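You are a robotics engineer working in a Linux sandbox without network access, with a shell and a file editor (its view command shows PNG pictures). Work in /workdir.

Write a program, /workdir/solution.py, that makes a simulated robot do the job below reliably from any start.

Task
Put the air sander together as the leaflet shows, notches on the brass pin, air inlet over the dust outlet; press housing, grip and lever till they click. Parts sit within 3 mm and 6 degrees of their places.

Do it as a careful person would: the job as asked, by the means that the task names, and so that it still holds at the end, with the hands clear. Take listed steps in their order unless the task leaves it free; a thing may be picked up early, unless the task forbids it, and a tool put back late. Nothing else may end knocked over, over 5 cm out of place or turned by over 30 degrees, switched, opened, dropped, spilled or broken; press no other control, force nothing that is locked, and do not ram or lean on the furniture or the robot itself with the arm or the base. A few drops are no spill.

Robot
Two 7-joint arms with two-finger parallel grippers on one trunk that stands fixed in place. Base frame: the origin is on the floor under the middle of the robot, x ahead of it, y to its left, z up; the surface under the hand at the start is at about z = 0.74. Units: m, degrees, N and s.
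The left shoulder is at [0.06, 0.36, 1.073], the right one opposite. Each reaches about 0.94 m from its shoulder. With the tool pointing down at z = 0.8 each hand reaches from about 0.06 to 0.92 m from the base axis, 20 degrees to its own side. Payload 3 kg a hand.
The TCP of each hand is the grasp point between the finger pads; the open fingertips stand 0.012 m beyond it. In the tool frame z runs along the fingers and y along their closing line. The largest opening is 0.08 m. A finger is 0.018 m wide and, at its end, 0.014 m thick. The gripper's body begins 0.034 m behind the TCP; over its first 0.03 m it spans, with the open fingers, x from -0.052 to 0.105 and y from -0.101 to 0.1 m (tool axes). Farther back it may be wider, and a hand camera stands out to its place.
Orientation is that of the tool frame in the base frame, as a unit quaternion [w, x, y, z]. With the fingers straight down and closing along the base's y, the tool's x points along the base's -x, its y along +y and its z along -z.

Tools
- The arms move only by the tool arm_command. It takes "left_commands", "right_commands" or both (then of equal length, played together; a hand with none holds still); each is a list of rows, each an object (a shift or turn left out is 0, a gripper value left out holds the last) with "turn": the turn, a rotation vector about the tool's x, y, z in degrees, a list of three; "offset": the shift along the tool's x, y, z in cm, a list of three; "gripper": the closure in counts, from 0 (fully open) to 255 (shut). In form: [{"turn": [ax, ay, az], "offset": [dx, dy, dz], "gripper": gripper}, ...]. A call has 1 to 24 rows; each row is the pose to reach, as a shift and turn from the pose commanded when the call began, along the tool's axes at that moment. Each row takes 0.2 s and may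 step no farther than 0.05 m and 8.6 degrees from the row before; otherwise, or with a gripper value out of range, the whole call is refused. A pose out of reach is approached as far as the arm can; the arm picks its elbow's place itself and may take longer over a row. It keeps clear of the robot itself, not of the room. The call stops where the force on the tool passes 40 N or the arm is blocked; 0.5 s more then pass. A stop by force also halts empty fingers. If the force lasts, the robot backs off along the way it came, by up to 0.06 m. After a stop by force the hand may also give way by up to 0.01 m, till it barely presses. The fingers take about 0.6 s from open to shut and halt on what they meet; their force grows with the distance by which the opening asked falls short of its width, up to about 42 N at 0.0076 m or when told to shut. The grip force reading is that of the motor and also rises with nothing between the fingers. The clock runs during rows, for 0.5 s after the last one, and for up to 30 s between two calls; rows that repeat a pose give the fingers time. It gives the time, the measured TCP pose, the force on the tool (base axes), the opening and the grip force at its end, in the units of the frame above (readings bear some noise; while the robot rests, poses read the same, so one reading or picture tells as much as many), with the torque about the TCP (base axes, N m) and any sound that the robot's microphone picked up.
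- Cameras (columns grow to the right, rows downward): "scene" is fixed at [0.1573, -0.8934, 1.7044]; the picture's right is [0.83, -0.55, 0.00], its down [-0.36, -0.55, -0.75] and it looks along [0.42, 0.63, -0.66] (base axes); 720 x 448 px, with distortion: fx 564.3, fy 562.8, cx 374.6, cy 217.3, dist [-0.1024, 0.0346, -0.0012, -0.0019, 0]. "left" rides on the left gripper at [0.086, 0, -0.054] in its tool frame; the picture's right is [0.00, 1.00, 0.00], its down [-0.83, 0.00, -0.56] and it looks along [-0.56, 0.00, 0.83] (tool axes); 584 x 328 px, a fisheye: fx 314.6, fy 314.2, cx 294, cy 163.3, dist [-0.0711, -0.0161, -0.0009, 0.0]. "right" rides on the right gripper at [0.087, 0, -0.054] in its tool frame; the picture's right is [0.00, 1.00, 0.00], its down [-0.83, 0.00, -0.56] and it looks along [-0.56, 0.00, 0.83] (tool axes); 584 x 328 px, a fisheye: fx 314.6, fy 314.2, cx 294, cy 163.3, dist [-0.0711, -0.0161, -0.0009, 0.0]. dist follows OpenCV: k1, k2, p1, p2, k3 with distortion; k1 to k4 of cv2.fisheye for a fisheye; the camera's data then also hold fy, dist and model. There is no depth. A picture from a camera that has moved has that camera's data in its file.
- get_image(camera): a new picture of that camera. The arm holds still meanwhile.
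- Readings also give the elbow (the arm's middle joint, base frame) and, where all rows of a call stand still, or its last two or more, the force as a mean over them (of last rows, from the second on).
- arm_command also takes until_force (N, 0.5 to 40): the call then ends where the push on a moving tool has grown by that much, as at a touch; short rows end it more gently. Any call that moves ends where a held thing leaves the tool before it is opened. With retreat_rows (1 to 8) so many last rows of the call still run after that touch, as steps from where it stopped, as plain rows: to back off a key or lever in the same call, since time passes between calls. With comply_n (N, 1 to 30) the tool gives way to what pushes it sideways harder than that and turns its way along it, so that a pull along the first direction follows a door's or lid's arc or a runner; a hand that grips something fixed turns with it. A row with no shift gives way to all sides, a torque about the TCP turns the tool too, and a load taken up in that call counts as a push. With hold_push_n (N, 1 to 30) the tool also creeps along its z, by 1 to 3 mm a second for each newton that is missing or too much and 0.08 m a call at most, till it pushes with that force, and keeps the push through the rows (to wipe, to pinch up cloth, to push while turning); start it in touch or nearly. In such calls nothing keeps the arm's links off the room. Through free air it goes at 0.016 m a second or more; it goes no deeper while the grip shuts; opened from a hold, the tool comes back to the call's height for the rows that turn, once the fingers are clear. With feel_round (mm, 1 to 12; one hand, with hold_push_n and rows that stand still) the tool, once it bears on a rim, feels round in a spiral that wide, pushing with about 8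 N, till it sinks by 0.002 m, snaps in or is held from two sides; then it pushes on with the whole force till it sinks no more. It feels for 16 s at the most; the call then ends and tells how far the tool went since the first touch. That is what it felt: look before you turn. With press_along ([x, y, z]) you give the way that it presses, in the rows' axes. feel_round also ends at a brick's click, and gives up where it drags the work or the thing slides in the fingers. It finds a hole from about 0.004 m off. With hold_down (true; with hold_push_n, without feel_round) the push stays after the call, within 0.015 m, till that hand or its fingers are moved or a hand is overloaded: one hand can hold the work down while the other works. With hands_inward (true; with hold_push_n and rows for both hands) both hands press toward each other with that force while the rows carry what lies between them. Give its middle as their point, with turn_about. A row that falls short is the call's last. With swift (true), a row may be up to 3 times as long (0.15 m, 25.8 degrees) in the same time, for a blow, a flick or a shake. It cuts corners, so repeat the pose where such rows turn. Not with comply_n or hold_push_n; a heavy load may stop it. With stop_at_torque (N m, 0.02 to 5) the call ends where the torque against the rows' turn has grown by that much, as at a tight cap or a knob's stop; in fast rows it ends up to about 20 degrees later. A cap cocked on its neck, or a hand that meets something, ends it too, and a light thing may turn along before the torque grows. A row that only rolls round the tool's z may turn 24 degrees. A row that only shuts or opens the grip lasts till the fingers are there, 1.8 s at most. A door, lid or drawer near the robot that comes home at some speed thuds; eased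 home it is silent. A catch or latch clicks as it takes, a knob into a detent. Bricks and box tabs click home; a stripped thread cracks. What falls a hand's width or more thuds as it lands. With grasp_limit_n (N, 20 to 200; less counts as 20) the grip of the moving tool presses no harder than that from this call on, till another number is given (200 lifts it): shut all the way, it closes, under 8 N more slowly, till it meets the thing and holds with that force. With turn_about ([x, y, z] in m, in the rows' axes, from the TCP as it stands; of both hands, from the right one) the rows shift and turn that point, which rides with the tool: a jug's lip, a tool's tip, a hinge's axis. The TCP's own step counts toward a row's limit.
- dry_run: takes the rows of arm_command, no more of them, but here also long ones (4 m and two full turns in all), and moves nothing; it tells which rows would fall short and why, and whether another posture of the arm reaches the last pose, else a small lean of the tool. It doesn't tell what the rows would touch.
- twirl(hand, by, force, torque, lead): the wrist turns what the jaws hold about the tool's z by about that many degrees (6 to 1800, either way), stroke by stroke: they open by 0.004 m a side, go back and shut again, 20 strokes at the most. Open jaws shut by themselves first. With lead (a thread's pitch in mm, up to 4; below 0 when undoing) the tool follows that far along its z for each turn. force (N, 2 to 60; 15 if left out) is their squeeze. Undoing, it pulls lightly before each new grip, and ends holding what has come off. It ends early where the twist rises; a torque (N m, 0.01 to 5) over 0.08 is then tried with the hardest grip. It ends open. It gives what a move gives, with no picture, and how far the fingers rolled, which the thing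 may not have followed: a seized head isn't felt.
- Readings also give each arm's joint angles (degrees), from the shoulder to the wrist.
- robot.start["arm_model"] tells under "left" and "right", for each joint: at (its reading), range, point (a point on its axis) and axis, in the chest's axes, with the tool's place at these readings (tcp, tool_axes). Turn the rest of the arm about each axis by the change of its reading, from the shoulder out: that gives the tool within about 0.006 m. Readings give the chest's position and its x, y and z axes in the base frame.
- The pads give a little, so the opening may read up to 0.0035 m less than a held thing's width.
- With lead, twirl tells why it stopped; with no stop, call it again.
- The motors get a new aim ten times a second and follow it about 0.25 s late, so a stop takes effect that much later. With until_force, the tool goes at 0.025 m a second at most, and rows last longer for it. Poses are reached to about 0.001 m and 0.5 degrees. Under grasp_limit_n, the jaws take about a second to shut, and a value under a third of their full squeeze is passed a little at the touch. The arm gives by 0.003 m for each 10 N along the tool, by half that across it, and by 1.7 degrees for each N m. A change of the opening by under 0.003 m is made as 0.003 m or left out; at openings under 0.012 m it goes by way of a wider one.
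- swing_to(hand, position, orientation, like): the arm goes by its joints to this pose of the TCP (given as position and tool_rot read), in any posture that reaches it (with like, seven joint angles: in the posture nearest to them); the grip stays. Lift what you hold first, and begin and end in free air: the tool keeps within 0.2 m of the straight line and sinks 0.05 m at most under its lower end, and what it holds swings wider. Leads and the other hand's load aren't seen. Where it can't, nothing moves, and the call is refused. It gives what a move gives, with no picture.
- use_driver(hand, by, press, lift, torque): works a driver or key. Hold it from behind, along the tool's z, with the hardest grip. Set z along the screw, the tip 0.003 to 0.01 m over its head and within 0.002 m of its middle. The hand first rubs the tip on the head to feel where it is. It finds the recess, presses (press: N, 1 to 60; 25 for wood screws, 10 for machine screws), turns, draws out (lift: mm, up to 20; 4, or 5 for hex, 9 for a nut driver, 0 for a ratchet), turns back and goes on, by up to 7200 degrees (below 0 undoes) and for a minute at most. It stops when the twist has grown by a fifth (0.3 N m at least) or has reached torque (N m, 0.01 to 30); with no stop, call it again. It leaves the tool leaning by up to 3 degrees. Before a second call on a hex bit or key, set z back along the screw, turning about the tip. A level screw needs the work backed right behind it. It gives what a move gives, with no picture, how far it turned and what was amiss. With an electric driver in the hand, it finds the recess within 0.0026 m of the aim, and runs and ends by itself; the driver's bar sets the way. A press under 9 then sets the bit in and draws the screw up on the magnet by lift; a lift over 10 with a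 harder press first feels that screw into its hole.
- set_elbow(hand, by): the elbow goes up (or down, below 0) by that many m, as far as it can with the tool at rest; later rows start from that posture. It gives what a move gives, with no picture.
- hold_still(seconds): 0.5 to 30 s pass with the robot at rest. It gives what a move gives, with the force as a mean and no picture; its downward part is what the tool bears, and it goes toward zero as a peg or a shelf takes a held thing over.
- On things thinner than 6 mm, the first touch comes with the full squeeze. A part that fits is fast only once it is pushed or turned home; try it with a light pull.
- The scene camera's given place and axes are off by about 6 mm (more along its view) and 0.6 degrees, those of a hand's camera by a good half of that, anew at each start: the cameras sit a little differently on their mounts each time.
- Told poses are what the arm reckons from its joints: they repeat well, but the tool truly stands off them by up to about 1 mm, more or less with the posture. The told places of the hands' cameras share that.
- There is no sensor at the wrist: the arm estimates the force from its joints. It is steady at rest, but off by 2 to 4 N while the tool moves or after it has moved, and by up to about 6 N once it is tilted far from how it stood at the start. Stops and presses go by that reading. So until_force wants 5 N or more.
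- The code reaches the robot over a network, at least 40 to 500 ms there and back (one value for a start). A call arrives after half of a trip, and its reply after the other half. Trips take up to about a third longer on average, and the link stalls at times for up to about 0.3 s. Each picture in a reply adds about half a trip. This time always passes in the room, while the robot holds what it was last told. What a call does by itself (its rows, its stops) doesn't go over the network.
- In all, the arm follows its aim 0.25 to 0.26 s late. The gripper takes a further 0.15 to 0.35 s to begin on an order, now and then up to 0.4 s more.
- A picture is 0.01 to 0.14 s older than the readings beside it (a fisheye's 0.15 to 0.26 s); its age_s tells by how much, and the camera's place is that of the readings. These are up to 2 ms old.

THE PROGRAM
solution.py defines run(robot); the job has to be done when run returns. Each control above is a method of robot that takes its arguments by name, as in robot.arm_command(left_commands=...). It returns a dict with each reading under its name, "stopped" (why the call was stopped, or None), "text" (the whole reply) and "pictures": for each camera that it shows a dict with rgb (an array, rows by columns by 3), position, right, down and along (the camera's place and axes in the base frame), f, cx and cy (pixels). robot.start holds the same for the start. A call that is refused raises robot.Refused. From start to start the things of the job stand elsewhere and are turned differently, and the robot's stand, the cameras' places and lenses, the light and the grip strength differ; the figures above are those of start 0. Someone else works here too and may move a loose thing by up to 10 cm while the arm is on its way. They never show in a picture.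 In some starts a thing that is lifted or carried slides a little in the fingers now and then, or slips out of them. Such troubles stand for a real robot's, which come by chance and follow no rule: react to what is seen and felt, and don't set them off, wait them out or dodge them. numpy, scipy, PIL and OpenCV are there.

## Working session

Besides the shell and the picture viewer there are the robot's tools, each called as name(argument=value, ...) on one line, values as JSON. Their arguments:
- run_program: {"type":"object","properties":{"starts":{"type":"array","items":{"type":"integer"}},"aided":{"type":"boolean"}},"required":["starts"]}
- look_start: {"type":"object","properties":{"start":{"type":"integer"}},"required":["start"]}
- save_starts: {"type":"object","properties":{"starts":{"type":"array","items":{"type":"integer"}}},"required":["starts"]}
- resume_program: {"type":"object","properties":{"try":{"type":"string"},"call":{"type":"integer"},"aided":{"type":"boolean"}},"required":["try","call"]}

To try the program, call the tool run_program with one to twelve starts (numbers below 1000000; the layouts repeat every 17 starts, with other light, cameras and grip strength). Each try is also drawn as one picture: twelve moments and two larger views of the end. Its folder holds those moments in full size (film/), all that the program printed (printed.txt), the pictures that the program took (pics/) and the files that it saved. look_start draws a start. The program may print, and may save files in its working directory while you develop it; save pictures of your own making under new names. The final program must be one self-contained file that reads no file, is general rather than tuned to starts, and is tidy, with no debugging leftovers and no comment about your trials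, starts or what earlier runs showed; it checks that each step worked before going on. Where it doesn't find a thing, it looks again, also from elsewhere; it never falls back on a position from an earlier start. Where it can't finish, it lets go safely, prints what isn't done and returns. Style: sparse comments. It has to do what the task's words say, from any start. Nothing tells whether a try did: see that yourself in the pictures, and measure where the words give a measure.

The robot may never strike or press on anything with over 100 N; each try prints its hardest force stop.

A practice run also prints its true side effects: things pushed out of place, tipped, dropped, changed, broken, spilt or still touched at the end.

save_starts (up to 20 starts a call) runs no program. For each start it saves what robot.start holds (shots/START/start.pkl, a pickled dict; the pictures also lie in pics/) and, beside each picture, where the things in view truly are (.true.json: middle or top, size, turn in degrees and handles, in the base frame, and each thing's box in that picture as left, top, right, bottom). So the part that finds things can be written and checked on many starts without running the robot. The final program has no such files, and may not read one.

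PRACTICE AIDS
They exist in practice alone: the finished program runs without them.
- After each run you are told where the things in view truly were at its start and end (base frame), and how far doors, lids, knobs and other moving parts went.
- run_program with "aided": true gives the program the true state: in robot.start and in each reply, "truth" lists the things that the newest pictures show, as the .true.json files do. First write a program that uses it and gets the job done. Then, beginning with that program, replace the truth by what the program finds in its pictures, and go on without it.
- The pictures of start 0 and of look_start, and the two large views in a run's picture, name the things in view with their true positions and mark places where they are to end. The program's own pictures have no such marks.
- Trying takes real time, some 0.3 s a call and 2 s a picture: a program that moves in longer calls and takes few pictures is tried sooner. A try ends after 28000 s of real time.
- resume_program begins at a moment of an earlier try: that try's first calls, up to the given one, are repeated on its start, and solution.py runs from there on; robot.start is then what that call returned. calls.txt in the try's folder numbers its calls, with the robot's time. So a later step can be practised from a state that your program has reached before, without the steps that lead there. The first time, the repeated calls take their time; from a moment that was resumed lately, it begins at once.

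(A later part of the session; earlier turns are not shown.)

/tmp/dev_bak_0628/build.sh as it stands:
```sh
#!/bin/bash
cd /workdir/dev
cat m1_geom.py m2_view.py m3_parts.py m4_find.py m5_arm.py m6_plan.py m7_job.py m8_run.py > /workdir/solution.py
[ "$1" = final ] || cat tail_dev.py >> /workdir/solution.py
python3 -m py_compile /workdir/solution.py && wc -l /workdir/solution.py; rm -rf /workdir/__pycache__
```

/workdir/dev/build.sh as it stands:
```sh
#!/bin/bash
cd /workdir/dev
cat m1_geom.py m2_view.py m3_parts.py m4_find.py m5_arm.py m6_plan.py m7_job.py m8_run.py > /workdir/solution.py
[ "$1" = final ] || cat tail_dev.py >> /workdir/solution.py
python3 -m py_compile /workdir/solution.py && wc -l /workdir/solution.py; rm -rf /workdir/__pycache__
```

run_program(starts=[121,122,123,124,125,126,127,128,129,130,131,132], aided=false)

```text
start 121: the program ran to its end; ended at 849 s after 528 calls; force stops 0; side effects: none; picture: runs/035_start121/film.png
truly, at the start (base frame, m): sander base middle [0.495, -0.156, 0.788], turned -135.0 degrees; end plate middle [0.376, 0.228, 0.745], turned -152.0 degrees; end plate middle [0.627, 0.077, 0.745], turned -8.0 degrees; motor cylinder middle [0.392, 0.049, 0.753], turned -110.0 degrees; slotted rotor middle [0.592, -0.014, 0.753], turned 92.0 degrees; rotor vane middle [0.701, -0.225, 0.759], turned -92.0 degrees; rotor vane middle [0.699, -0.265, 0.759], turned -92.0 degrees; rotor vane middle [0.698, -0.305, 0.759], turned -92.0 degrees; rotor vane middle [0.696, -0.345, 0.759], turned -92.0 degrees; rotor vane middle [0.695, -0.385, 0.759], turned -92.0 degrees; ball bearing middle [0.519, 0.029, 0.744], turned 36.0 degrees; sander housing middle [0.426, -0.353, 0.774], turned 62.0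 degrees; palm grip middle [0.731, 0.105, 0.749], turned 139.0 degrees; throttle lever middle [0.672, -0.126, 0.746], turned -157.0 degrees; lever rest middle [0.6, -0.385, 0.747], turned -90.0 degrees; vane stand middle [0.698, -0.305, 0.747], turned -92.0 degrees
truly, at the end (base frame, m): sander base middle [0.496, -0.155, 0.788], turned -136.0 degrees; sander housing middle [0.484, -0.167, 0.814], turned -135.0 degrees; palm grip middle [0.505, -0.147, 0.842], turned 94.0 degrees; throttle lever middle [0.489, -0.163, 0.852], turned -135.0 degrees; lever rest middle [0.6, -0.385, 0.747], turned -90.0 degrees
the sander is assembled

start 122: the program ran to its end; ended at 984 s after 584 calls; force stops 0; side effects: none; picture: runs/035_start122/film.png
truly, at the start (base frame, m): sander base middle [0.507, 0.096, 0.788], turned -49.0 degrees; end plate middle [0.799, 0.306, 0.745], turned -41.0 degrees; end plate middle [0.565, 0.25, 0.745], turned -25.0 degrees; motor cylinder middle [0.646, 0.044, 0.753], turned 97.0 degrees; slotted rotor middle [0.485, 0.319, 0.753], turned 104.0 degrees; rotor vane middle [0.751, -0.129, 0.759], turned -89.0 degrees; rotor vane middle [0.751, -0.169, 0.759], turned -89.0 degrees; rotor vane middle [0.751, -0.209, 0.759], turned -89.0 degrees; rotor vane middle [0.752, -0.249, 0.759], turned -89.0 degrees; rotor vane middle [0.752, -0.289, 0.759], turned -89.0 degrees; ball bearing middle [0.639, 0.131, 0.744], turned 48.0 degrees; sander housing middle [0.7, -0.04, 0.774], turned -4.0 degrees; palm grip middle [0.741, 0.212, 0.749], turned -156.0 degrees; throttle lever middle [0.614, -0.204, 0.746], turned 101.0 degrees; lever rest middle [0.65, -0.285, 0.747], turned -90.0 degrees; vane stand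 middle [0.751, -0.209, 0.747], turned -89.0 degrees
truly, at the end (base frame, m): sander base middle [0.507, 0.097, 0.788], turned -49.0 degrees; sander housing middle [0.518, 0.084, 0.814], turned -49.0 degrees; palm grip middle [0.499, 0.106, 0.842], turned -159.0 degrees; throttle lever middle [0.513, 0.089, 0.852], turned -49.0 degrees
the lower end plate does not go on
the sander is assembled

start 123: the program ran to its end; ended at 883 s after 524 calls; force stops 0; side effects: none; picture: runs/035_start123/film.png
truly, at the start (base frame, m): sander base middle [0.422, 0.062, 0.788], turned 167.0 degrees; end plate middle [0.794, 0.375, 0.745], turned -135.0 degrees; end plate middle [0.484, 0.426, 0.745], turned -61.0 degrees; motor cylinder middle [0.555, 0.32, 0.753], turned -99.0 degrees; slotted rotor middle [0.69, 0.153, 0.753], turned -17.0 degrees; rotor vane middle [0.661, 0.003, 0.759], turned -120.0 degrees; rotor vane middle [0.641, -0.031, 0.759], turned -120.0 degrees; rotor vane middle [0.621, -0.066, 0.759], turned -120.0 degrees; rotor vane middle [0.601, -0.101, 0.759], turned -120.0 degrees; rotor vane middle [0.582, -0.135, 0.759], turned -120.0 degrees; ball bearing middle [0.631, 0.21, 0.744], turned 143.0 degrees; sander housing middle [0.376, -0.119, 0.774], turned -162.0 degrees; palm grip middle [0.689, 0.313, 0.749], turned 5.0 degrees; throttle lever middle [0.683, -0.244, 0.746], turned -11.0 degrees; vane stand middle [0.621, -0.066, 0.747], turned -120.0 degrees; lever rest middle [0.6, -0.235, 0.747], turned -90.0 degrees
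truly, at the end (base frame, m): sander base middle [0.423, 0.062, 0.788], turned 167.0 degrees; sander housing middle [0.406, 0.066, 0.814], turned 166.0 degrees; palm grip middle [0.434, 0.059, 0.842], turned -8.0 degrees; throttle lever middle [0.413, 0.064, 0.852], turned 166.0 degrees
the sander is assembled

start 124: the program ran to its end; ended at 1093 s after 541 calls; force stops 0; side effects: none; picture: runs/035_start124/film.png
truly, at the start (base frame, m): sander base middle [0.511, 0.048, 0.788], turned -85.0 degrees; end plate middle [0.712, 0.266, 0.745], turned -48.0 degrees; end plate middle [0.696, 0.445, 0.745], turned -6.0 degrees; motor cylinder middle [0.778, 0.179, 0.753], turned 28.0 degrees; slotted rotor middle [0.643, 0.176, 0.753], turned 172.0 degrees; rotor vane middle [0.802, -0.06, 0.759], turned -92.0 degrees; rotor vane middle [0.801, -0.1, 0.759], turned -92.0 degrees; rotor vane middle [0.799, -0.14, 0.759], turned -92.0 degrees; rotor vane middle [0.798, -0.18, 0.759], turned -92.0 degrees; rotor vane middle [0.796, -0.22, 0.759], turned -92.0 degrees; ball bearing middle [0.633, 0.263, 0.744], turned -158.0 degrees; sander housing middle [0.725, 0.068, 0.774], turned 88.0 degrees; palm grip middle [0.543, 0.2, 0.749], turned 13.0 degrees; throttle lever middle [0.64, 0.044, 0.746], turned -105.0 degrees; lever rest middle [0.7, -0.235, 0.747], turned -90.0 degrees; vane stand middle [0.799, -0.14, 0.747], turned -92.0 degrees
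truly, at the end (base frame, m): sander base middle [0.511, 0.048, 0.788], turned -85.0 degrees; sander housing middle [0.513, 0.031, 0.814], turned -84.0 degrees; palm grip middle [0.51, 0.06, 0.842], turned 16.0 degrees; throttle lever middle [0.512, 0.038, 0.852], turned -84.0 degrees
the sander is assembled

start 125: the program ran to its end; ended at 1097 s after 602 calls; force stops 0; side effects: none; picture: runs/035_start125/film.png
truly, at the start (base frame, m): sander base middle [0.653, 0.038, 0.788], turned -84.0 degrees; end plate middle [0.768, 0.02, 0.745], turned -166.0 degrees; end plate middle [0.492, 0.168, 0.745], turned 178.0 degrees; motor cylinder middle [0.734, 0.191, 0.753], turned 32.0 degrees; slotted rotor middle [0.587, 0.179, 0.753], turned -70.0 degrees; rotor vane middle [0.83, -0.053, 0.759], turned -88.0 degrees; rotor vane middle [0.831, -0.093, 0.759], turned -88.0 degrees; rotor vane middle [0.832, -0.133, 0.759], turned -88.0 degrees; rotor vane middle [0.833, -0.173, 0.759], turned -88.0 degrees; rotor vane middle [0.834, -0.213, 0.759], turned -88.0 degrees; ball bearing middle [0.713, 0.377, 0.744], turned -119.0 degrees; sander housing middle [0.705, -0.126, 0.774], turned -108.0 degrees; palm grip middle [0.832, 0.316, 0.749], turned -171.0 degrees; throttle lever middle [0.575, -0.202, 0.746], turned -104.0 degrees; lever rest middle [0.75, -0.235, 0.747], turned -90.0 degrees; vane stand middle [0.832, -0.133, 0.747], turned -88.0 degrees
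truly, at the end (base frame, m): sander base middle [0.654, 0.038, 0.788], turned -84.0 degrees; sander housing middle [0.655, 0.021, 0.814], turned -84.0 degrees; palm grip middle [0.653, 0.05, 0.842], turned 149.0 degrees; throttle lever middle [0.655, 0.028, 0.852], turned -84.0 degrees
the sander is assembled

start 126: the program ran to its end; ended at 946 s after 584 calls; force stops 0; side effects: none; picture: runs/035_start126/film.png
truly, at the start (base frame, m): sander base middle [0.529, -0.007, 0.788], turned 4.0 degrees; end plate middle [0.542, 0.243, 0.745], turned 11.0 degrees; end plate middle [0.522, 0.114, 0.745], turned 76.0 degrees; motor cylinder middle [0.677, 0.107, 0.753], turned 123.0 degrees; slotted rotor middle [0.675, 0.266, 0.753], turned -123.0 degrees; rotor vane middle [0.793, -0.157, 0.759], turned -82.0 degrees; rotor vane middle [0.798, -0.197, 0.759], turned -82.0 degrees; rotor vane middle [0.804, -0.237, 0.759], turned -82.0 degrees; rotor vane middle [0.81, -0.276, 0.759], turned -82.0 degrees; rotor vane middle [0.816, -0.316, 0.759], turned -82.0 degrees; ball bearing middle [0.753, 0.138, 0.744], turned 29.0 degrees; sander housing middle [0.549, -0.181, 0.774], turned 152.0 degrees; palm grip middle [0.587, 0.392, 0.749], turned 93.0 degrees; throttle lever middle [0.673, 0.02, 0.746], turned -114.0 degrees; lever rest middle [0.7, -0.285, 0.747], turned -90.0 degrees; vane stand middle [0.804, -0.237, 0.747], turned -82.0 degrees
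truly, at the end (base frame, m): sander base middle [0.529, -0.008, 0.788], turned 4.0 degrees; sander housing middle [0.546, -0.007, 0.814], turned 4.0 degrees; palm grip middle [0.518, -0.009, 0.842], turned 91.0 degrees; throttle lever middle [0.54, -0.007, 0.852], turned 4.0 degrees
the sander is assembled

start 127: the program ran to its end; ended at 1216 s after 665 calls; force stops 0; side effects: none; picture: runs/035_start127/film.png
truly, at the start (base frame, m): sander base middle [0.63, 0.027, 0.788], turned -73.0 degrees; end plate middle [0.37, 0.348, 0.745], turned 38.0 degrees; end plate middle [0.441, 0.155, 0.745], turned -171.0 degrees; motor cylinder middle [0.496, 0.071, 0.753], turned 149.0 degrees; slotted rotor middle [0.581, -0.178, 0.753], turned -72.0 degrees; rotor vane middle [0.682, -0.108, 0.759], turned -90.0 degrees; rotor vane middle [0.682, -0.148, 0.759], turned -90.0 degrees; rotor vane middle [0.682, -0.188, 0.759], turned -90.0 degrees; rotor vane middle [0.683, -0.228, 0.759], turned -90.0 degrees; rotor vane middle [0.683, -0.268, 0.759], turned -90.0 degrees; ball bearing middle [0.584, 0.423, 0.744], turned 67.0 degrees; sander housing middle [0.412, 0.022, 0.774], turned 88.0 degrees; palm grip middle [0.571, 0.303, 0.749], turned -135.0 degrees; throttle lever middle [0.727, -0.386, 0.746], turned 20.0 degrees; vane stand middle [0.682, -0.188, 0.747], turned -90.0 degrees; lever rest middle [0.6, -0.285, 0.747], turned -90.0 degrees
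truly, at the end (base frame, m): sander base middle [0.632, 0.028, 0.788], turned -75.0 degrees; sander housing middle [0.636, 0.012, 0.814], turned -76.0 degrees; palm grip middle [0.629, 0.04, 0.842], turned -164.0 degrees; throttle lever middle [0.635, 0.018, 0.852], turned -76.0 degrees; lever rest middle [0.6, -0.285, 0.747], turned -90.0 degrees
the rotor is not where it was
the cylinder does not go on
the sander is assembled

start 128: the program ran to its end; ended at 866 s after 527 calls; force stops 0; side effects: none; picture: runs/035_start128/film.png
truly, at the start (base frame, m): sander base middle [0.531, -0.077, 0.788], turned -85.0 degrees; end plate middle [0.503, 0.183, 0.745], turned 126.0 degrees; end plate middle [0.411, 0.241, 0.745], turned 82.0 degrees; motor cylinder middle [0.691, -0.044, 0.753], turned -9.0 degrees; slotted rotor middle [0.67, 0.117, 0.753], turned 26.0 degrees; rotor vane middle [0.688, -0.188, 0.759], turned -88.0 degrees; rotor vane middle [0.69, -0.228, 0.759], turned -88.0 degrees; rotor vane middle [0.691, -0.268, 0.759], turned -88.0 degrees; rotor vane middle [0.693, -0.308, 0.759], turned -88.0 degrees; rotor vane middle [0.694, -0.348, 0.759], turned -88.0 degrees; ball bearing middle [0.576, 0.246, 0.744], turned -126.0 degrees; sander housing middle [0.572, -0.234, 0.774], turned 130.0 degrees; palm grip middle [0.583, 0.08, 0.749], turned 148.0 degrees; throttle lever middle [0.777, -0.311, 0.746], turned -13.0 degrees; lever rest middle [0.6, -0.335, 0.747], turned -90.0 degrees; vane stand middle [0.691, -0.268, 0.747], turned -88.0 degrees
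truly, at the end (base frame, m): sander base middle [0.531, -0.076, 0.788], turned -85.0 degrees; end plate middle [0.53, -0.064, 0.821], turned -84.0 degrees; end plate middle [0.53, -0.064, 0.785], turned -85.0 degrees; motor cylinder middle [0.531, -0.065, 0.803], turned -83.0 degrees; ball bearing middle [0.531, -0.064, 0.831], turned -166.0 degrees; sander housing middle [0.533, -0.093, 0.814], turned -85.0 degrees; palm grip middle [0.53, -0.064, 0.842], turned 152.0 degrees; throttle lever middle [0.532, -0.086, 0.852], turned -85.0 degrees; lever rest middle [0.6, -0.335, 0.747], turned -90.0 degrees
the sander is assembled

start 129: the program ran to its end; ended at 1526 s after 876 calls; force stops 0; side effects: none; picture: runs/035_start129/film.png
truly, at the start (base frame, m): sander base middle [0.474, 0.074, 0.788], turned -162.0 degrees; end plate middle [0.522, 0.234, 0.745], turned 128.0 degrees; end plate middle [0.634, 0.303, 0.745], turned 8.0 degrees; motor cylinder middle [0.72, 0.318, 0.753], turned -93.0 degrees; slotted rotor middle [0.395, 0.372, 0.753], turned 9.0 degrees; rotor vane middle [0.679, -0.029, 0.759], turned -85.0 degrees; rotor vane middle [0.683, -0.068, 0.759], turned -85.0 degrees; rotor vane middle [0.687, -0.108, 0.759], turned -85.0 degrees; rotor vane middle [0.69, -0.148, 0.759], turned -85.0 degrees; rotor vane middle [0.694, -0.188, 0.759], turned -85.0 degrees; ball bearing middle [0.675, 0.401, 0.744], turned -149.0 degrees; sander housing middle [0.682, 0.099, 0.774], turned -100.0 degrees; palm grip middle [0.55, 0.425, 0.749], turned 107.0 degrees; throttle lever middle [0.669, -0.279, 0.746], turned 80.0 degrees; lever rest middle [0.6, -0.235, 0.747], turned -90.0 degrees; vane stand middle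 [0.687, -0.108, 0.747], turned -85.0 degrees
truly, at the end (base frame, m): sander base middle [0.474, 0.074, 0.788], turned -162.0 degrees; sander housing middle [0.458, 0.069, 0.814], turned -162.0 degrees; palm grip middle [0.496, 0.154, 0.756], turned -49.0 degrees; throttle lever middle [0.669, -0.279, 0.746], turned 80.0 degrees
the fingers missed the plate
the plate has slipped out of the fingers
the plate has slipped out of the fingers
the vane has slipped out of the fingers
the bearing has slipped out of the fingers
the grip has slipped out of the fingers
the grip is not where it was
the grip is not where it was
the grip is not where it was
the grip is not where it was
the grip is not where it was
the grip is not where it was
the grip is not where it was
the grip is not where it was
the grip is not where it was
the grip is not where it was
the grip is not where it was
the grip is not where it was
the grip is not where it was
the grip is not where it was
the grip is not where it was
the grip is not where it was
the grip is not where it was
the grip is not where it was
the grip is not where it was
it has not worked after many tries
not fitted: palm grip, lever

start 130: the program ran to its end; ended at 973 s after 568 calls; force stops 0; side effects: none; picture: runs/035_start130/film.png
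truly, at the start (base frame, m): sander base middle [0.552, 0.019, 0.788], turned 27.0 degrees; end plate middle [0.818, 0.286, 0.745], turned 91.0 degrees; end plate middle [0.46, 0.153, 0.745], turned 172.0 degrees; motor cylinder middle [0.688, 0.259, 0.753], turned 97.0 degrees; slotted rotor middle [0.642, 0.156, 0.753], turned 120.0 degrees; rotor vane middle [0.774, -0.01, 0.759], turned -73.0 degrees; rotor vane middle [0.786, -0.048, 0.759], turned -73.0 degrees; rotor vane middle [0.797, -0.086, 0.759], turned -73.0 degrees; rotor vane middle [0.809, -0.125, 0.759], turned -73.0 degrees; rotor vane middle [0.821, -0.163, 0.759], turned -73.0 degrees; ball bearing middle [0.704, 0.166, 0.744], turned 154.0 degrees; sander housing middle [0.479, -0.123, 0.774], turned -172.0 degrees; palm grip middle [0.587, 0.407, 0.749], turned 143.0 degrees; throttle lever middle [0.871, -0.332, 0.746], turned 38.0 degrees; lever rest middle [0.7, -0.285, 0.747], turned -90.0 degrees; vane stand middle [0.797, -0.086, 0.747], turned -73.0 degrees
truly, at the end (base frame, m): sander base middle [0.553, 0.018, 0.788], turned 27.0 degrees; sander housing middle [0.568, 0.026, 0.814], turned 27.0 degrees; palm grip middle [0.542, 0.013, 0.842], turned 71.0 degrees; throttle lever middle [0.562, 0.023, 0.852], turned 26.0 degrees
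the grip has slipped out of the fingers
the sander is assembled

start 131: the program ran to its end; ended at 1478 s after 839 calls; force stops 0; side effects: none; picture: runs/035_start131/film.png
truly, at the start (base frame, m): sander base middle [0.607, -0.075, 0.788], turned 178.0 degrees; end plate middle [0.496, 0.106, 0.745], turned -156.0 degrees; end plate middle [0.744, 0.016, 0.745], turned 126.0 degrees; motor cylinder middle [0.71, 0.143, 0.753], turned 126.0 degrees; slotted rotor middle [0.789, 0.249, 0.753], turned -116.0 degrees; rotor vane middle [0.762, -0.063, 0.759], turned -92.0 degrees; rotor vane middle [0.761, -0.103, 0.759], turned -92.0 degrees; rotor vane middle [0.759, -0.143, 0.759], turned -92.0 degrees; rotor vane middle [0.757, -0.183, 0.759], turned -92.0 degrees; rotor vane middle [0.756, -0.223, 0.759], turned -92.0 degrees; ball bearing middle [0.58, 0.056, 0.744], turned 143.0 degrees; sander housing middle [0.657, -0.222, 0.774], turned -1.0 degrees; palm grip middle [0.48, 0.279, 0.749], turned 131.0 degrees; throttle lever middle [0.441, -0.257, 0.746], turned 8.0 degrees; lever rest middle [0.7, -0.335, 0.747], turned -90.0 degrees
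truly, at the end (base frame, m): sander base middle [0.604, -0.067, 0.788], turned 179.0 degrees; sander housing middle [0.587, -0.067, 0.814], turned 179.0 degrees; palm grip middle [0.615, -0.067, 0.842], turned 130.0 degrees; throttle lever middle [0.594, -0.067, 0.852], turned 179.0 degrees
the cylinder is not where it was
the cylinder does not go on
the cylinder does not go on
the vane has slipped out of the fingers
the fingers missed the vane
the seat of the vane 4 is out of sight or out of reach
the vane has slipped out of the fingers
the sander is assembled

start 132: the program ran to its end; ended at 1010 s after 520 calls; force stops 0; side effects: none; picture: runs/035_start132/film.png
truly, at the start (base frame, m): sander base middle [0.581, -0.029, 0.788], turned -176.0 degrees; end plate middle [0.429, 0.094, 0.745], turned -142.0 degrees; end plate middle [0.411, -0.002, 0.745], turned 150.0 degrees; motor cylinder middle [0.628, 0.264, 0.753], turned -72.0 degrees; slotted rotor middle [0.595, -0.225, 0.753], turned 45.0 degrees; rotor vane middle [0.706, -0.143, 0.759], turned -99.0 degrees; rotor vane middle [0.699, -0.182, 0.759], turned -99.0 degrees; rotor vane middle [0.693, -0.222, 0.759], turned -99.0 degrees; rotor vane middle [0.687, -0.261, 0.759], turned -99.0 degrees; rotor vane middle [0.68, -0.301, 0.759], turned -99.0 degrees; ball bearing middle [0.416, 0.16, 0.744], turned -133.0 degrees; sander housing middle [0.419, -0.294, 0.774], turned 114.0 degrees; palm grip middle [0.468, 0.287, 0.749], turned 103.0 degrees; throttle lever middle [0.38, -0.161, 0.746], turned 97.0 degrees; lever rest middle [0.6, -0.335, 0.747], turned -90.0 degrees; vane stand middle [0.693, -0.222, 0.747], turned -99.0 degrees
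truly, at the end (base frame, m): sander base middle [0.581, -0.03, 0.788], turned -176.0 degrees; sander housing middle [0.565, -0.031, 0.814], turned -175.0 degrees; palm grip middle [0.593, -0.029, 0.842], turned 108.0 degrees; throttle lever middle [0.571, -0.03, 0.852], turned -175.0 degrees; lever rest middle [0.6, -0.335, 0.747], turned -90.0 degrees
the sander is assembled
```

```bash
cd /workdir/dev; cp ../solution.py final_v2.py; ls ../runs/035_start129; ls ../runs/035_start129/pics | grep png | tail -75 | tr '\n' ' '; cat raw.py; cat res.sh
```

```text
calls.txt
film
film.png
pics
printed.txt
solution.py
573_left.png 577_left.png 582_left.png 590_left.png 596_left.png 605_left.png 609_left.png 620_left.png 625_left.png 632_left.png 639_left.png 650_left.png 654_left.png 663_left.png 672_left.png 675_left.png 678_left.png 682_left.png 685_left.png 689_left.png 694_left.png 699_left.png 703_left.png 707_left.png 712_left.png 716_left.png 720_left.png 726_left.png 730_left.png 734_left.png 739_left.png 743_left.png 747_left.png 752_left.png 757_left.png 761_left.png 766_left.png 770_left.png 774_left.png 779_left.png 783_left.png 788_left.png 793_left.png 797_left.png 801_left.png 806_left.png 810_left.png 814_left.png 819_left.png 824_left.png 828_left.png 833_left.png 837_left.png 841_left.png 846_left.png 850_left.png 854_left.png 860_left.png 864_left.png 868_left.png 873_left.png 877_left.png 881_left.png 886_left.png 890_left.png 894_left.png 900_left.png 904_left.png 908_left.png 913_left.png 917_left.png 921_left.png 926_left.png 930_left.png 934_left.png # raw.py RUN x,y,z ZOOM N [from to] : the nearest pictures of a place, from a run without a log
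from dv import *
import glob
run=sys.argv[1];c=np.array([float(x) for x in sys.argv[2].split(',')])*MM;z=float(sys.argv[3]);N=int(sys.argv[4])
lo,hi=(int(sys.argv[5]),int(sys.argv[6])) if len(sys.argv)>5 else (0,1e9)
T=[]
for f in glob.glob(f'/workdir/runs/{run}/pics/*.json'):
    n=int(os.path.basename(f).split('_')[0])
    if 'scene' in f or 'true' in f or not lo<=n<=hi: continue
    j=json.load(open(f));R=np.array([j['right'],j['down'],j['along']]);r=R@(c-j['position'])
    a=math.atan2(math.hypot(*r[:2]),r[2])
    if a>.55: continue
    b=a*np.polyval([*j['dist'][::-1],1],a*a)/math.hypot(*r[:2]);p=(j['f']*b*r[0]+j['cx'],j['fy']*b*r[1]+j['cy'])
    T.append((np.linalg.norm(r),n,f,p,R[2]))
keep=[]
for t in sorted(T,key=lambda t:t[0]):
    if all(t[4]@k[4]<.97 for k in keep): keep.append(t)
ims=[]
for d,n,f,p,_ in keep[:N]:
    im=cv2.imread(f[:-4]+'png');M=np.array([[-z,0,200+z*p[0]],[0,-z,150+z*p[1]]])
    im=cv2.warpAffine(im,M,(400,300),flags=cv2.INTER_CUBIC);cv2.putText(im,os.path.basename(f),(3,13),0,.45,(255,255,0),1);ims.append(im)
sheet(ims,4)
#!/bin/bash
# res.sh RUN CALL 'python body of act(job)'
cd /workdir/dev
{ cat m1_geom.py m2_view.py m3_parts.py m4_find.py m5_arm.py m6_plan.py m7_job.py exr.py; echo "RUN,CALL='$1',$2"; echo "def act(job):"; echo "$3" | sed 's/^/    /'; cat tail_dev.py; } > /workdir/solution.py
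python3 -m py_compile /workdir/solution.py; rm -rf /workdir/__pycache__
```

View /workdir/runs/035_start129/film.png

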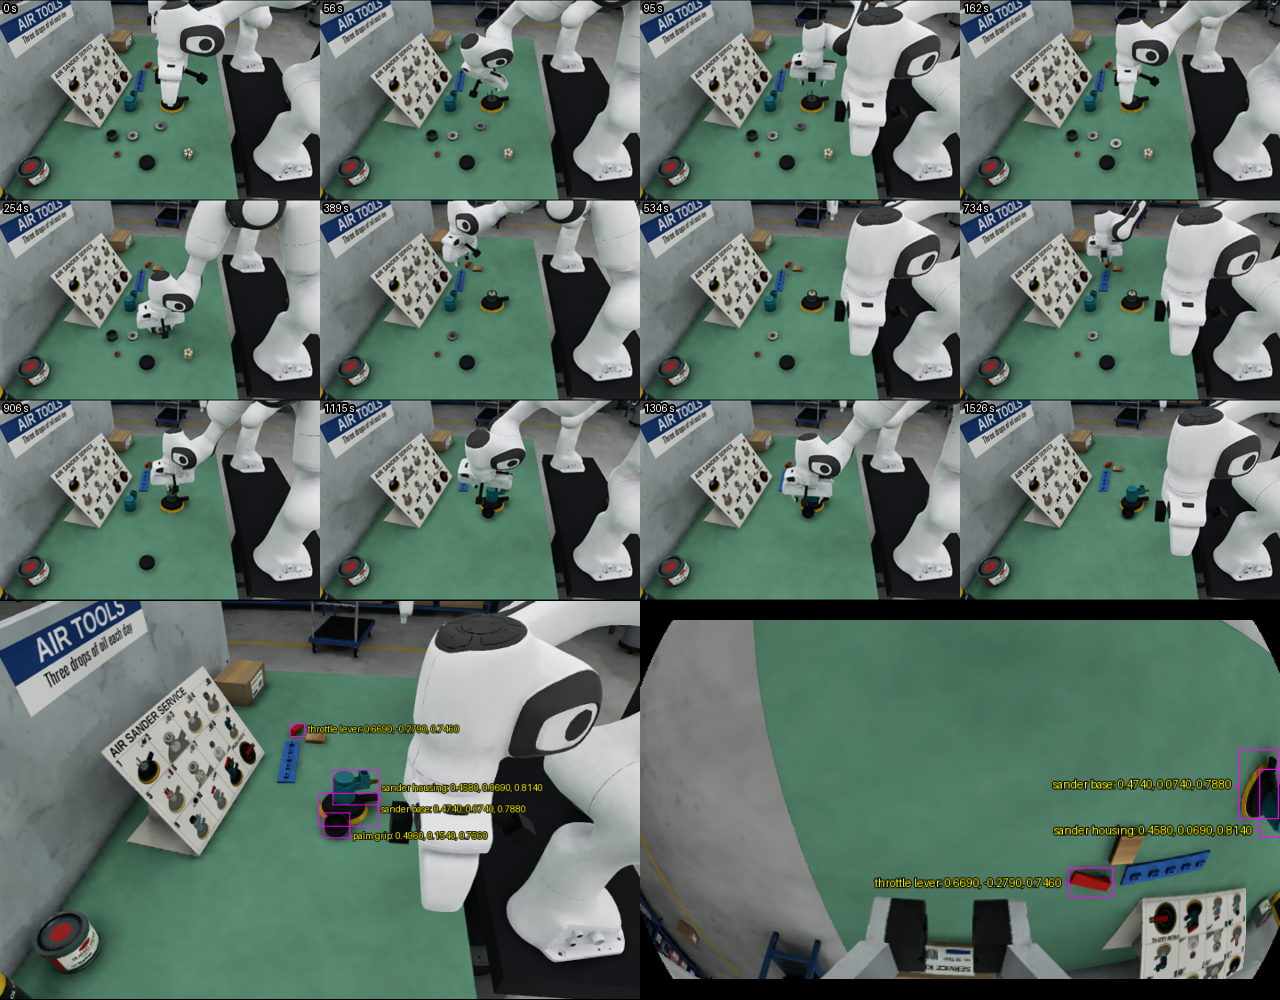

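```bash
cd /workdir/dev; cat m4_find.py
```

```text
# ---------------------------------------------------------------- finding things on the bench

TABLE = 0.74
CELL = 2 * MM
COUNTS = {'base': 1, 'plate': 2, 'rotor': 1, 'cylinder': 1, 'vane': 5, 'bearing': 1, 'housing': 1, 'grip': 1, 'lever': 1}
REVERSIBLE = ('plate', 'vane', 'rotor', 'cylinder', 'bearing')
RESTING = {'lever': shift(z=2.2 * MM) @ turn(0, -14)}
COLOURS = {'plate': 'grey', 'rotor': 'cream', 'cylinder': 'dull', 'vane': 'red', 'bearing': 'red', 'housing': 'teal',
           'grip': 'black', 'lever': 'red'}

# Colour, inner and outer radius, height, and the least share of that ring that shows the colour.
TEMPLATES = {
    'base': [('yellow', 55, 63, 7, 0.25), ('black', 36, 50, 25, 0.5), ('mat', 68, 78, 0, 0.3)],
    'plate': [('grey', 12, 22, 9, 0.7), ('mat', 31, 37, 7, 0.45)],
    'rotor': [('cream', 6, 16, 25, 0.4), ('mat', 24, 30, 25, 0.4)],
    'cylinder': [('shade', 0, 17, 25, 0.5), ('rim', 20, 24, 25, 0.2), ('mat', 31, 37, 25, 0.4)],
    'bearing': [('red', 6, 11, 9, 0.25), ('mat', 18, 25, 7, 0.55)],
    'housing': [('teal', 0, 23, 65, 0.75), ('teal', 0, 28, 50, 0.7), ('teal', 0, 27, 7, 0.6), ('mat', 36, 44, 25, 0.25)],
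    'grip': [('black', 0, 28, 15, 0.75), ('mat', 36, 42, 9, 0.45)],
    'lever': [('red', 0, 11, 15, 0.7), ('mat', 42, 50, 9, 0.4)],
}
STAND_TEMPLATE = [('blue', 0, 20, 7, 0.6), ('mat', 34, 42, 7, 0.15)]


class Plan:
    """A view's colours seen straight from above, on level planes."""

    def __init__(self, view, xs, ys, hidden=()):
        self.view = view
        self.grid = np.stack(np.meshgrid(xs, ys, indexing='ij'), -1)
        self.classes = dict(view.colours, clear=view.unhidden(hidden, view.clear))
        self.planes = {}

    def layer(self, name, z):
        if z not in self.planes:
            self.planes[z] = self.view.project(np.dstack([self.grid, np.full(self.grid.shape[:2], TABLE + z * MM)]))
        return in_mask(self.classes[name] & self.classes['clear'], self.planes[z])

    def share(self, name, inner, outer, z):
        steps = np.arange(-(outer // 2), outer // 2 + 1) * CELL / MM
        radius = np.hypot(steps[:, None], steps)
        kernel = ((radius >= inner) & (radius <= outer)).astype(np.float32)
        hits, seen = (cv2.filter2D(self.layer(n, z).astype(np.float32), -1, kernel / kernel.sum(),
                                   borderType=cv2.BORDER_CONSTANT) for n in (name, 'clear'))
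        return hits / np.maximum(seen, 0.7)

    def peaks(self, template):
        shares = [self.share(*row[:4]) for row in template]
        score = np.mean(shares, 0) * np.all([s >= row[4] for s, row in zip(shares, template)], 0)
        found = []
        while score.max() > 0 and len(found) < 8:
            at = np.unravel_index(score.argmax(), score.shape)
            found.append(self.grid[at])
            score[np.linalg.norm(self.grid - self.grid[at], axis=2) < 28 * MM] = 0
        return found

    def blob(self, name, z, near):
        """Middle, heading and length (mm) of the patch of this colour that is nearest to a point."""
        labels, _ = ndimage.label(ndimage.binary_closing(self.layer(name, z), iterations=2))
        distance = np.where(labels > 0, np.linalg.norm(self.grid - near, axis=2), np.inf)
        points = self.grid[labels == labels.flat[distance.argmin()]]
        middle, (length, width), yaw = cv2.minAreaRect((points / MM).astype(np.float32))
        return np.array(middle) * MM, yaw + 90 * (width > length), max(length, width)


def on_table(kind, xy, yaw=0.0):
    return shift(*xy, TABLE) @ turn(yaw) @ RESTING.get(kind, np.eye(4))


def slant(kind, pose):
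    """How many degrees a part is from resting in the usual way."""
    angle = lean(pose @ inverse(RESTING.get(kind, np.eye(4))))
    return min(angle, 180 - angle) if kind in REVERSIBLE else angle


def askew(kind, pose):
    return slant(kind, pose) > 8


def solids_of(kind, pose):
    return [carry(pose, solid) for solid in SOLIDS[kind]]


def middle_of(kind):
    return shift(-27 * MM, 0, 16 * MM) if kind == 'lever' else shift(z=HEIGHTS[kind] / 2 * MM)


def turned_over(kind):
    return shift(z=HEIGHTS[kind] * MM) @ turn(0, 0, 180)


def lowest(kind, pose):
    return min(solid[:, 2].min() for solid in solids_of(kind, pose))


def plan_of(view, hidden=()):
    eye = place_of(view.camera)
    middle = eye[:2] + 0.6 * (eye[2] - TABLE) * view.hand[:2, 0]
    span = np.arange(-1, 1, CELL / (0.1 + eye[2] - TABLE)) * (0.1 + eye[2] - TABLE)
    return Plan(view, middle[0] + span, middle[1] + span, hidden)


def trust_in(view, pose, share):
    return share * min(1.0, 0.3 / np.linalg.norm(place_of(pose) - place_of(view.camera))) ** 2


def find_notch(view, pose, top, hidden=()):
    """Turns a plate's or the cylinder's pose to its notch; also tells how plainly the notch shows."""
    pixels = view.project(carry(pose, np.stack([ring(radius, top, 180) for radius in (21, 22, 23)])))
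    seen = in_mask(view.unhidden(hidden, view.clear), pixels).all(0)
    steel = np.log(np.maximum(sample(view.image, pixels) @ STEEL[:3], 0).mean(0) + 15)
    inside = ndimage.uniform_filter1d(steel, 5, mode='wrap')
    dip = np.minimum(np.roll(inside, 7), np.roll(inside, -7)) - inside
    dip[~ndimage.minimum_filter1d(seen, 15, mode='wrap')] = 0
    best = dip.argmax()
    rival = dip[np.abs(wrap(2.0 * (np.arange(180) - best))) > 20].max()
    return pose @ turn(2 * best + 180), float(dip[best] - max(rival, 0))


def settle(kind, pose, view, span=4.0, any_yaw=False, hidden=(), rough=False):
    """Fits a part that may have slid and turned on what it rests on; gives its pose and the share of its edges seen."""
    spot = shift(*place_of(pose))
    rest = inverse(spot) @ pose
    shape = placed(partial(silhouette, kind) if rough else EDGES[kind], rest)
    yaws = {'base': range(0, 360, 8), 'housing': range(0, 360, 8), 'rotor': range(0, 72, 6)}.get(kind, (0,))
    spot = sweep(view, shape, spot, span, yaws if any_yaw else (0,), 0.75 if kind == 'vane' else max(1.0, span / 4), hidden)
    sigma = (4, 4, 1.5 * (rough and kind != 'vane'), 0, 0, {'vane': 2, 'grip': 0, 'bearing': 0}.get(kind, 6))
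    spot, share = fit(shape, spot, [view], sigma, (4, 3, 2), hidden)
    if any_yaw and kind in ('plate', 'cylinder'):
        pose, _ = find_notch(view, spot @ rest, HEIGHTS[kind], hidden)
        spot, share = fit(shape, pose @ inverse(rest), [view], sigma, (3, 2), hidden)
    return spot @ rest, share


def vane_foot(pose, view):
    """An upright pose at the foot of a vane whose top is known; it may lean in its pocket."""
    top = shift(z=25 * MM)
    leaning = max((pose @ top @ turn(0, 0, roll) @ inverse(top) for roll in range(-12, 13, 2)),
                  key=lambda guess: contrast(view, partial(vane_edges, above=9), guess)[0])
    return frame(pose[:3, :3], place_of(leaning))


def detect(view, kinds=tuple(TEMPLATES), hidden=()):
    """All parts in a view that rest the right way up on the mat, as (kind, pose, trust)."""
    plan, found = plan_of(view, hidden), []
    for kind in kinds:
        for xy in plan.peaks(TEMPLATES[kind]):
            guesses = [on_table(kind, xy)]
            if kind == 'lever':
                xy, yaw, _ = plan.blob('red', 9, xy)
                guesses = [on_table(kind, xy, yaw + flip) @ shift(29 * MM, 0, -7 * MM) for flip in (0, 180)]
                guesses = [on_table(kind, guess[:2, 3], heading(guess)) for guess in guesses]
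            fits = [settle(kind, guess, view, 8 if kind == 'lever' else 4, True, hidden) for guess in guesses]
            pose, share = max(fits, key=lambda entry: entry[1] + contrast(view, EDGES[kind], entry[0])[0])
            if share > 0.55:
                found.append((kind, pose, trust_in(view, pose, share)))
    return found


def find_stand(view, known=None, hidden=()):
    """The vane stand's pose and the trust in it; one of its ends has to show unless it is where it was known to be."""
    guesses = [] if known is None else [known]
    plan = plan_of(view)
    for xy in plan.peaks(STAND_TEMPLATE)[:1]:
        xy, yaw, length = plan.blob('blue', 7, xy)
        yaw = yaw if known is None else heading(known) + wrap(yaw - heading(known), 180)
        guesses += [on_table('stand', xy, yaw) @ shift(end * (200 - length) / 2 * MM) for end in (-1, 1)]
    best = (None, 0.0)
    for guess in guesses:
        pose, share = fit(stand_edges, guess, [view], (5, 5, 0, 0, 0, 3), (10, 6, 3, 2), hidden)
        ends = [view.share('blue', carry(pose, block((x,), range(-18, 19, 4), (6,))), hidden) for x in (-95, 95, -110, 110)]
        ended = (ends[0] > 0.7 and ends[2] < 0.3) or (ends[1] > 0.7 and ends[3] < 0.3)
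        if share > 0.7 and ended and not any(end < 0.3 for end in ends[:2]) and trust_in(view, pose, share) > best[1] + 0.03:
            best = (pose, trust_in(view, pose, share))
    return best


def pocket_fill(view, pocket, hidden=()):
    """How much of a vane shows above a pocket, from 0 to 1; not a number where it is out of sight."""
    points = block((-2.5, 0, 2.5), (0,), (12, 15, 19, 23))
    return np.max([view.share('red', carry(pocket @ turn(0, 0, roll), points), hidden) for roll in (-7, 0, 7)])


def in_slot(view, seat, hidden):
    """Whether a vane stands in this slot of the rotor."""
    middle, *flanks = (view.share('red', carry(seat, block(np.linspace(-3, 2.5, 12), (y,), (25,))), hidden)
                       for y in (0, -4.5, 4.5))
    return middle > 0.75 and any(flank < 0.3 for flank in flanks)


def hunches(kind, views, hidden, near, base):
    """Places where the views agree on a body of a part's colour that rests on something, the likeliest first."""
    step = 4 * MM
    grid = np.moveaxis(np.mgrid[TABLE + step / 2:TABLE + 0.15:step, 0.26:0.96:step, -0.7:0.7:step], 0, -1)[..., [1, 2, 0]]
    shown, seen = np.zeros((2, *grid.shape[:3]), np.uint8)
    for view in views:
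        clear = view.unhidden(hidden, view.clear)
        coloured = ndimage.binary_dilation(view.colours[COLOURS[kind]] & clear) & clear
        for level, points in enumerate(grid):
            pixels = view.project(points)
            shown[level] += in_mask(coloured, pixels)
            seen[level] += in_mask(clear, pixels)
    height, by_sander = grid[..., 2] - TABLE, np.linalg.norm(grid[..., :2] - base[:2, 3], axis=-1) < 90 * MM
    agreed = (shown > 0.6 * seen) & ((shown > 1) | (height < 12 * MM)) & ((height < 60 * MM) | by_sander)
    labels, _ = ndimage.label(agreed, np.ones((3, 3, 3)))
    size, found = ConvexHull(SOLIDS[kind][0]).volume / step ** 3 * (0.2 if kind in FACES else 1), []
    for label, box in enumerate(ndimage.find_objects(labels), 1):
        body = labels[box] == label
        points, bulk = grid[box][body], body.sum() / size
        if points[:, 2].min() < TABLE + 30 * MM or by_sander[box][body].any():
            distance = np.linalg.norm(points.mean(0)[:2] - near[:2])
            score = min(bulk, 1, 8 / bulk) * (shown[box][body] / seen[box][body] * np.minimum(shown[box][body], 3)).mean()
            found.append((score / (1 + (distance / 0.25) ** 2), points.mean(0)))
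    return [spot for score, spot in sorted(found, key=lambda entry: -entry[0]) if score > 0.03]


def patches(kind, place, views, hidden):
    """The middle of the body of a part's colour that all views show near a place, and its pixels in each view."""
    masks = [ndimage.binary_fill_holes(view.colours[COLOURS[kind]]) & view.unhidden(hidden, view.clear) for view in views]
    grid = np.moveaxis(np.mgrid[-40:41, -40:41, 0:45], 0, -1) * CELL + (*place[:2], max(TABLE + MM, place[2] - 45 * MM))
    pixels = [view.project(grid) for view in views]
    labels, count = ndimage.label(np.all([in_mask(mask, at) for mask, at in zip(masks, pixels)], 0), np.ones((3, 3, 3)))
    if not count:
        return None, []
    bodies = [labels == label for label in 1 + np.argsort(-np.bincount(labels.ravel())[1:])[:6]]
    enough = ConvexHull(SOLIDS[kind][0]).volume / CELL ** 3
    body = max(bodies, key=lambda body: min(body.sum(), enough)
               / (1 + (np.linalg.norm(grid[body].mean(0) - place) / 0.04) ** 2))
    found = []
    for mask, at in zip(masks, pixels):
        labels, _ = ndimage.label(mask, np.ones((3, 3)))
        columns, rows = np.round(at[body]).astype(int).T
        found.append(np.argwhere(np.isin(labels, labels[rows, columns]) & mask)[:, ::-1])
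    return grid[body].mean(0), found


def rough_poses(kind, middle, views, found):
    """Poses of a part's middle at which it spans the patches found: level ones on each side, then tilted ones."""
    corners = carry(inverse(middle_of(kind)), FACES.get(kind, np.vstack(SOLIDS[kind][:4])))
    ways = ring(1 / MM, 0, 16)[:, :2].T
    extents = np.array([(pixels @ ways).max(0) + 0.4 for pixels in found])

    def misses(points):
        return np.stack([(view.project(points) @ ways).max(-2) for view in views], -2) - extents

    sides = [RESTING.get(kind, np.eye(4)), *(turn(0, *tilt) for tilt in ((0, 180), (0, 90), (0, -90), (90, 0), (-90, 0)))]
    groups = [(np.array([(turn(yaw) @ side)[:3, :3] for yaw in range(0, 360, 15)]), 0.0) for side in sides]
    groups += [(Rotation.random(150, random_state=seed).as_matrix(), 0.4) for seed in range(6)]
    for rotations, tilt in groups:
        first = misses(corners @ rotations.transpose(0, 2, 1) + middle)
        guesses = []
        for rotation in rotations[np.argsort(np.abs(first + np.roll(first, 8, 2)).sum((1, 2)))[:6]]:
            def off(x):
                return misses(carry(shift(*middle) @ nudge(x) @ frame(rotation), corners)).ravel()

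            x = solve(off, np.zeros(6), [8 * MM] * 3 + [tilt, tilt, 0.4], 1.0, 4.0, 8)
            guesses.append((np.abs(off(x)).mean(), shift(*middle) @ nudge(x) @ frame(rotation)))
        yield min(guesses, key=lambda entry: entry[0])[1], tilt > 0


def locate(kind, place, views, hidden=()):
    """Finds a part near a place however it lies, from two or more views; gives its pose and the share of its edges seen."""
    middle, found = patches(kind, place, views, hidden)
    if middle is None:
        return None, 0.0
    fits = []
    for pose, tilted in rough_poses(kind, middle, views, found):
        spot = shift(*place_of(pose))
        rest = inverse(spot) @ pose @ inverse(middle_of(kind))
        shape = placed(partial(silhouette, kind), rest)
        spot, _ = fit(shape, spot, views, (2, 2, 2, 6 * tilted, 6 * tilted, 6), (5, 3, 2, 2), hidden)
        share = np.mean([fit(shape, spot, [view], (0.5, 0.5, 0, 0, 0, 0), (2, 2), hidden)[1] for view in views])
        gap = (lowest(kind, spot @ rest) - TABLE) / MM
        if gap > -4:
            fits.append((share - 0.12 * tilted - 0.03 * min(abs(gap), 5) * (kind != 'vane'), spot @ rest, share))
    return max(fits, key=lambda entry: entry[0], default=(0, None, 0.0))[1:]


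def merge(sightings):
    """One entry for each thing that was seen, the most trusted first."""
    things = []
    for kind, pose, trust in sorted(sightings, key=lambda entry: -entry[2]):
        same = [thing for thing in things if thing[0] == kind and apart(thing[1], pose) < 22 * MM]
        if same:
            same[0][2] += trust
        else:
            things.append([kind, pose, trust])
    kept = []
    for kind, pose, trust in sorted(things, key=lambda entry: -entry[2]):
        if all(apart(pose, other) > 22 * MM for _, other, _ in kept):
            kept.append((kind, pose, trust))
    return kept


def furniture(views, hidden):
    """Points on top of whatever else stands on the bench, solids that fill the tall things, and spots of open mat."""
    step = 4 * MM
    plans = [Plan(view, np.arange(0.2, 1.2, step), np.arange(-0.7, 0.7, step), hidden) for view in views]
    mat, blue, white, wood, seen = (np.any([plan.layer(name, 0) for plan in plans], 0)
                                    for name in ('mat', 'blue', 'white', 'wood', 'clear'))
    taken = ndimage.binary_opening(seen & ~mat & (np.cumsum(mat, 0) > 5), iterations=2)
    labels, count = ndimage.label(ndimage.binary_opening(taken & ~ndimage.binary_closing(blue, iterations=3), iterations=2))
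    tall = (labels > 0) & (np.bincount(labels.ravel())[labels] * step ** 2 > 0.006)
    low = (labels > 0) & (ndimage.mean(wood, labels, range(count + 1))[labels] > 0.4)
    rows = np.arange(len(tall))[:, None]
    front = np.maximum.accumulate(np.where(tall, 0, rows), 0)
    columns = np.arange(tall.shape[1])
    # The leaflet leans back from its white lower edge; other tall things count as upright.
    paper = ndimage.maximum_filter(white, (5, 9))[np.minimum(front + 2, len(tall) - 1), columns]
    height = np.where(tall, np.where(paper, np.clip(1.9 * step * (rows - front - 1.5), 0.004, 0.27), 0.2), 0.016)
    keep = (tall | low) & (columns % 2 == 0) & ((rows - front < 40) & ((rows - front < 20) | (rows % 2 == 0)))
    open_mat = ndimage.binary_erosion(ndimage.binary_fill_holes(mat) & ~tall & ~low, np.ones((3, 3)), iterations=15)
    tops = np.dstack([plans[0].grid, TABLE + height])
    slices = [tops[keep & tall & (np.abs(columns - middle) <= 4)] for middle in columns[::8]]
    return (tops[keep], [np.vstack([points, points * (1, 1, 0) + TABLE * UP]) for points in slices if len(points)],
            plans[0].grid[::6, ::6][open_mat[::6, ::6]])


def calibrate_camera(views, poses, base):
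    """Sets the mounting that these views share so that they all show one base; gives it and the worst view's share."""
    mounting = views[0].mounting
    sigma = [4 * MM] * 3 + [math.radians(0.5)] * 3 + [10 * MM, 10 * MM, 4 * MM, 0, 0, 0.1]
    x = np.concatenate([mounting, np.zeros(6)])
    for scales in ((20, 3, 0.5), (0.5,), (0.5,)):
        marks = []
        for view, pose in zip(views, poses):
            edges, pixels, normals = lay_over(view, bare_base_edges, pose, view.clear)
            marks.append((view, edges[:, :3], normals, *trace(view, edges, pixels, normals, 3)))

        def misses(x, join=np.concatenate):
            mounting[:] = x[:6]
            return join([((view.project(carry(base @ nudge(x[6:]), points)) - found) * normals).sum(1)
                         for view, points, normals, found, _ in marks])

        for scale in scales:
            x = solve(misses, x, sigma, np.concatenate([mark[4] for mark in marks]), scale)
        share = min(np.mean(np.abs(miss) < 1.5) for miss in misses(x, list))
        poses = [base @ nudge(x[6:])] * len(views)
    return poses[0], float(share)
```

```bash
cd /workdir/dev; ./build.sh; python3 raw.py 035_start129 496,154,756 3 12 660 940; ls -la *.png | head; cat dv.py | head -40
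```

```text
2382 /workdir/solution.py
-rw-r--r-- 1 agent agent  341136 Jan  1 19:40 a.png
-rw-r--r-- 1 agent agent  401770 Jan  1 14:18 c.png
-rw-r--r-- 1 agent agent 1718865 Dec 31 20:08 d.png
-rw-r--r-- 1 agent agent 1816536 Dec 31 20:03 m0.png
-rw-r--r-- 1 agent agent 1904324 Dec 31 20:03 m12.png
-rw-r--r-- 1 agent agent 1875258 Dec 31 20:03 m4.png
-rw-r--r-- 1 agent agent 1930130 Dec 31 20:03 m8.png
import pickle,sys,os,json
sys.path.insert(0,'/workdir/dev')
for m in ('m1_geom','m2_view','m3_parts','m4_find','m5_arm','m6_plan','m7_job'):
    if os.path.exists(f'/workdir/dev/{m}.py'): exec(compile(open(f'/workdir/dev/{m}.py').read(),m+'.py','exec'))
from scipy.optimize import least_squares
np.set_printoptions(suppress=True,linewidth=200,precision=2)
def oldcal(x):
    return np.r_[(DOWN@MOUNT)[:3,:3].T@x[:3],x[3:6]]
def loadv(run,start):
    L=pickle.load(open(f'/workdir/runs/{run}/log.pkl','rb'));V=[]
    cal={h:oldcal(np.load(f'/workdir/dev/cal_005_start{start}_{h}.npy')) for h in HANDS}
    for l in L:
        h=l['cam']
        v=View(l['pic'],l['state'][h+'_position'],l['state'][h+'_opening'],cal[h]);v.tag=l['tag'];v.side=h;v.state=l['state'];V.append(v)
    return V
def overlay(v,items,z=3,size=None,hidden=(),label=None,g=.75):
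    pts=[];allp=[]
    mask=v.unhidden(hidden,v.clear)
    for shape,pose in items:
        e,p,n=lay_over(v,shape,pose,mask)
        if len(e):
            f,w=trace(v,e,p,n,2);pts.append((p,f,w,n));allp.append(p)
    c=(np.vstack(allp).min(0)+np.vstack(allp).max(0))/2 if allp else np.array([292,164.])
    W,H=size or (480,400)
    if z is None: z=min(5,min(W/(np.ptp(np.vstack(allp)[:,0])+24),H/(np.ptp(np.vstack(allp)[:,1])+24))) if allp else 1
    M=np.array([[-z,0,W/2+z*c[0]],[0,-z,H/2+z*c[1]]])
    im=255*(v.image.clip(0,255)/255)**g;im=im*np.where(mask,1,.6)[...,None]
    im=cv2.warpAffine(im[...,::-1].astype(np.uint8),M,(W,H),flags=cv2.INTER_CUBIC)
    for p,f,w,n in pts:
        for a,b,ww,nn in zip(p,f,w,n):
            q=M@np.r_[a,1];ok=ww>.25 and abs((b-a)@nn)<1.2
            cv2.circle(im,(int(q[0]*16),int(q[1]*16)),18,(0,255,255) if ok else (255,0,255),-1,cv2.LINE_AA,4)
    if label: cv2.putText(im,label,(3,13),0,.45,(255,255,255),1)
    return im
def sheet(T,cols=4,out='/workdir/dev/a.png'):
    T=list(T)
    while len(T)%cols: T.append(np.zeros_like(T[0]))
    cv2.imwrite(out,np.vstack([np.hstack(T[i:i+cols]) for i in range(0,len(T),cols)]))
def show(p): 
    e=Rotation.from_matrix(p[:3,:3]).as_euler('ZYX',degrees=True)
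```

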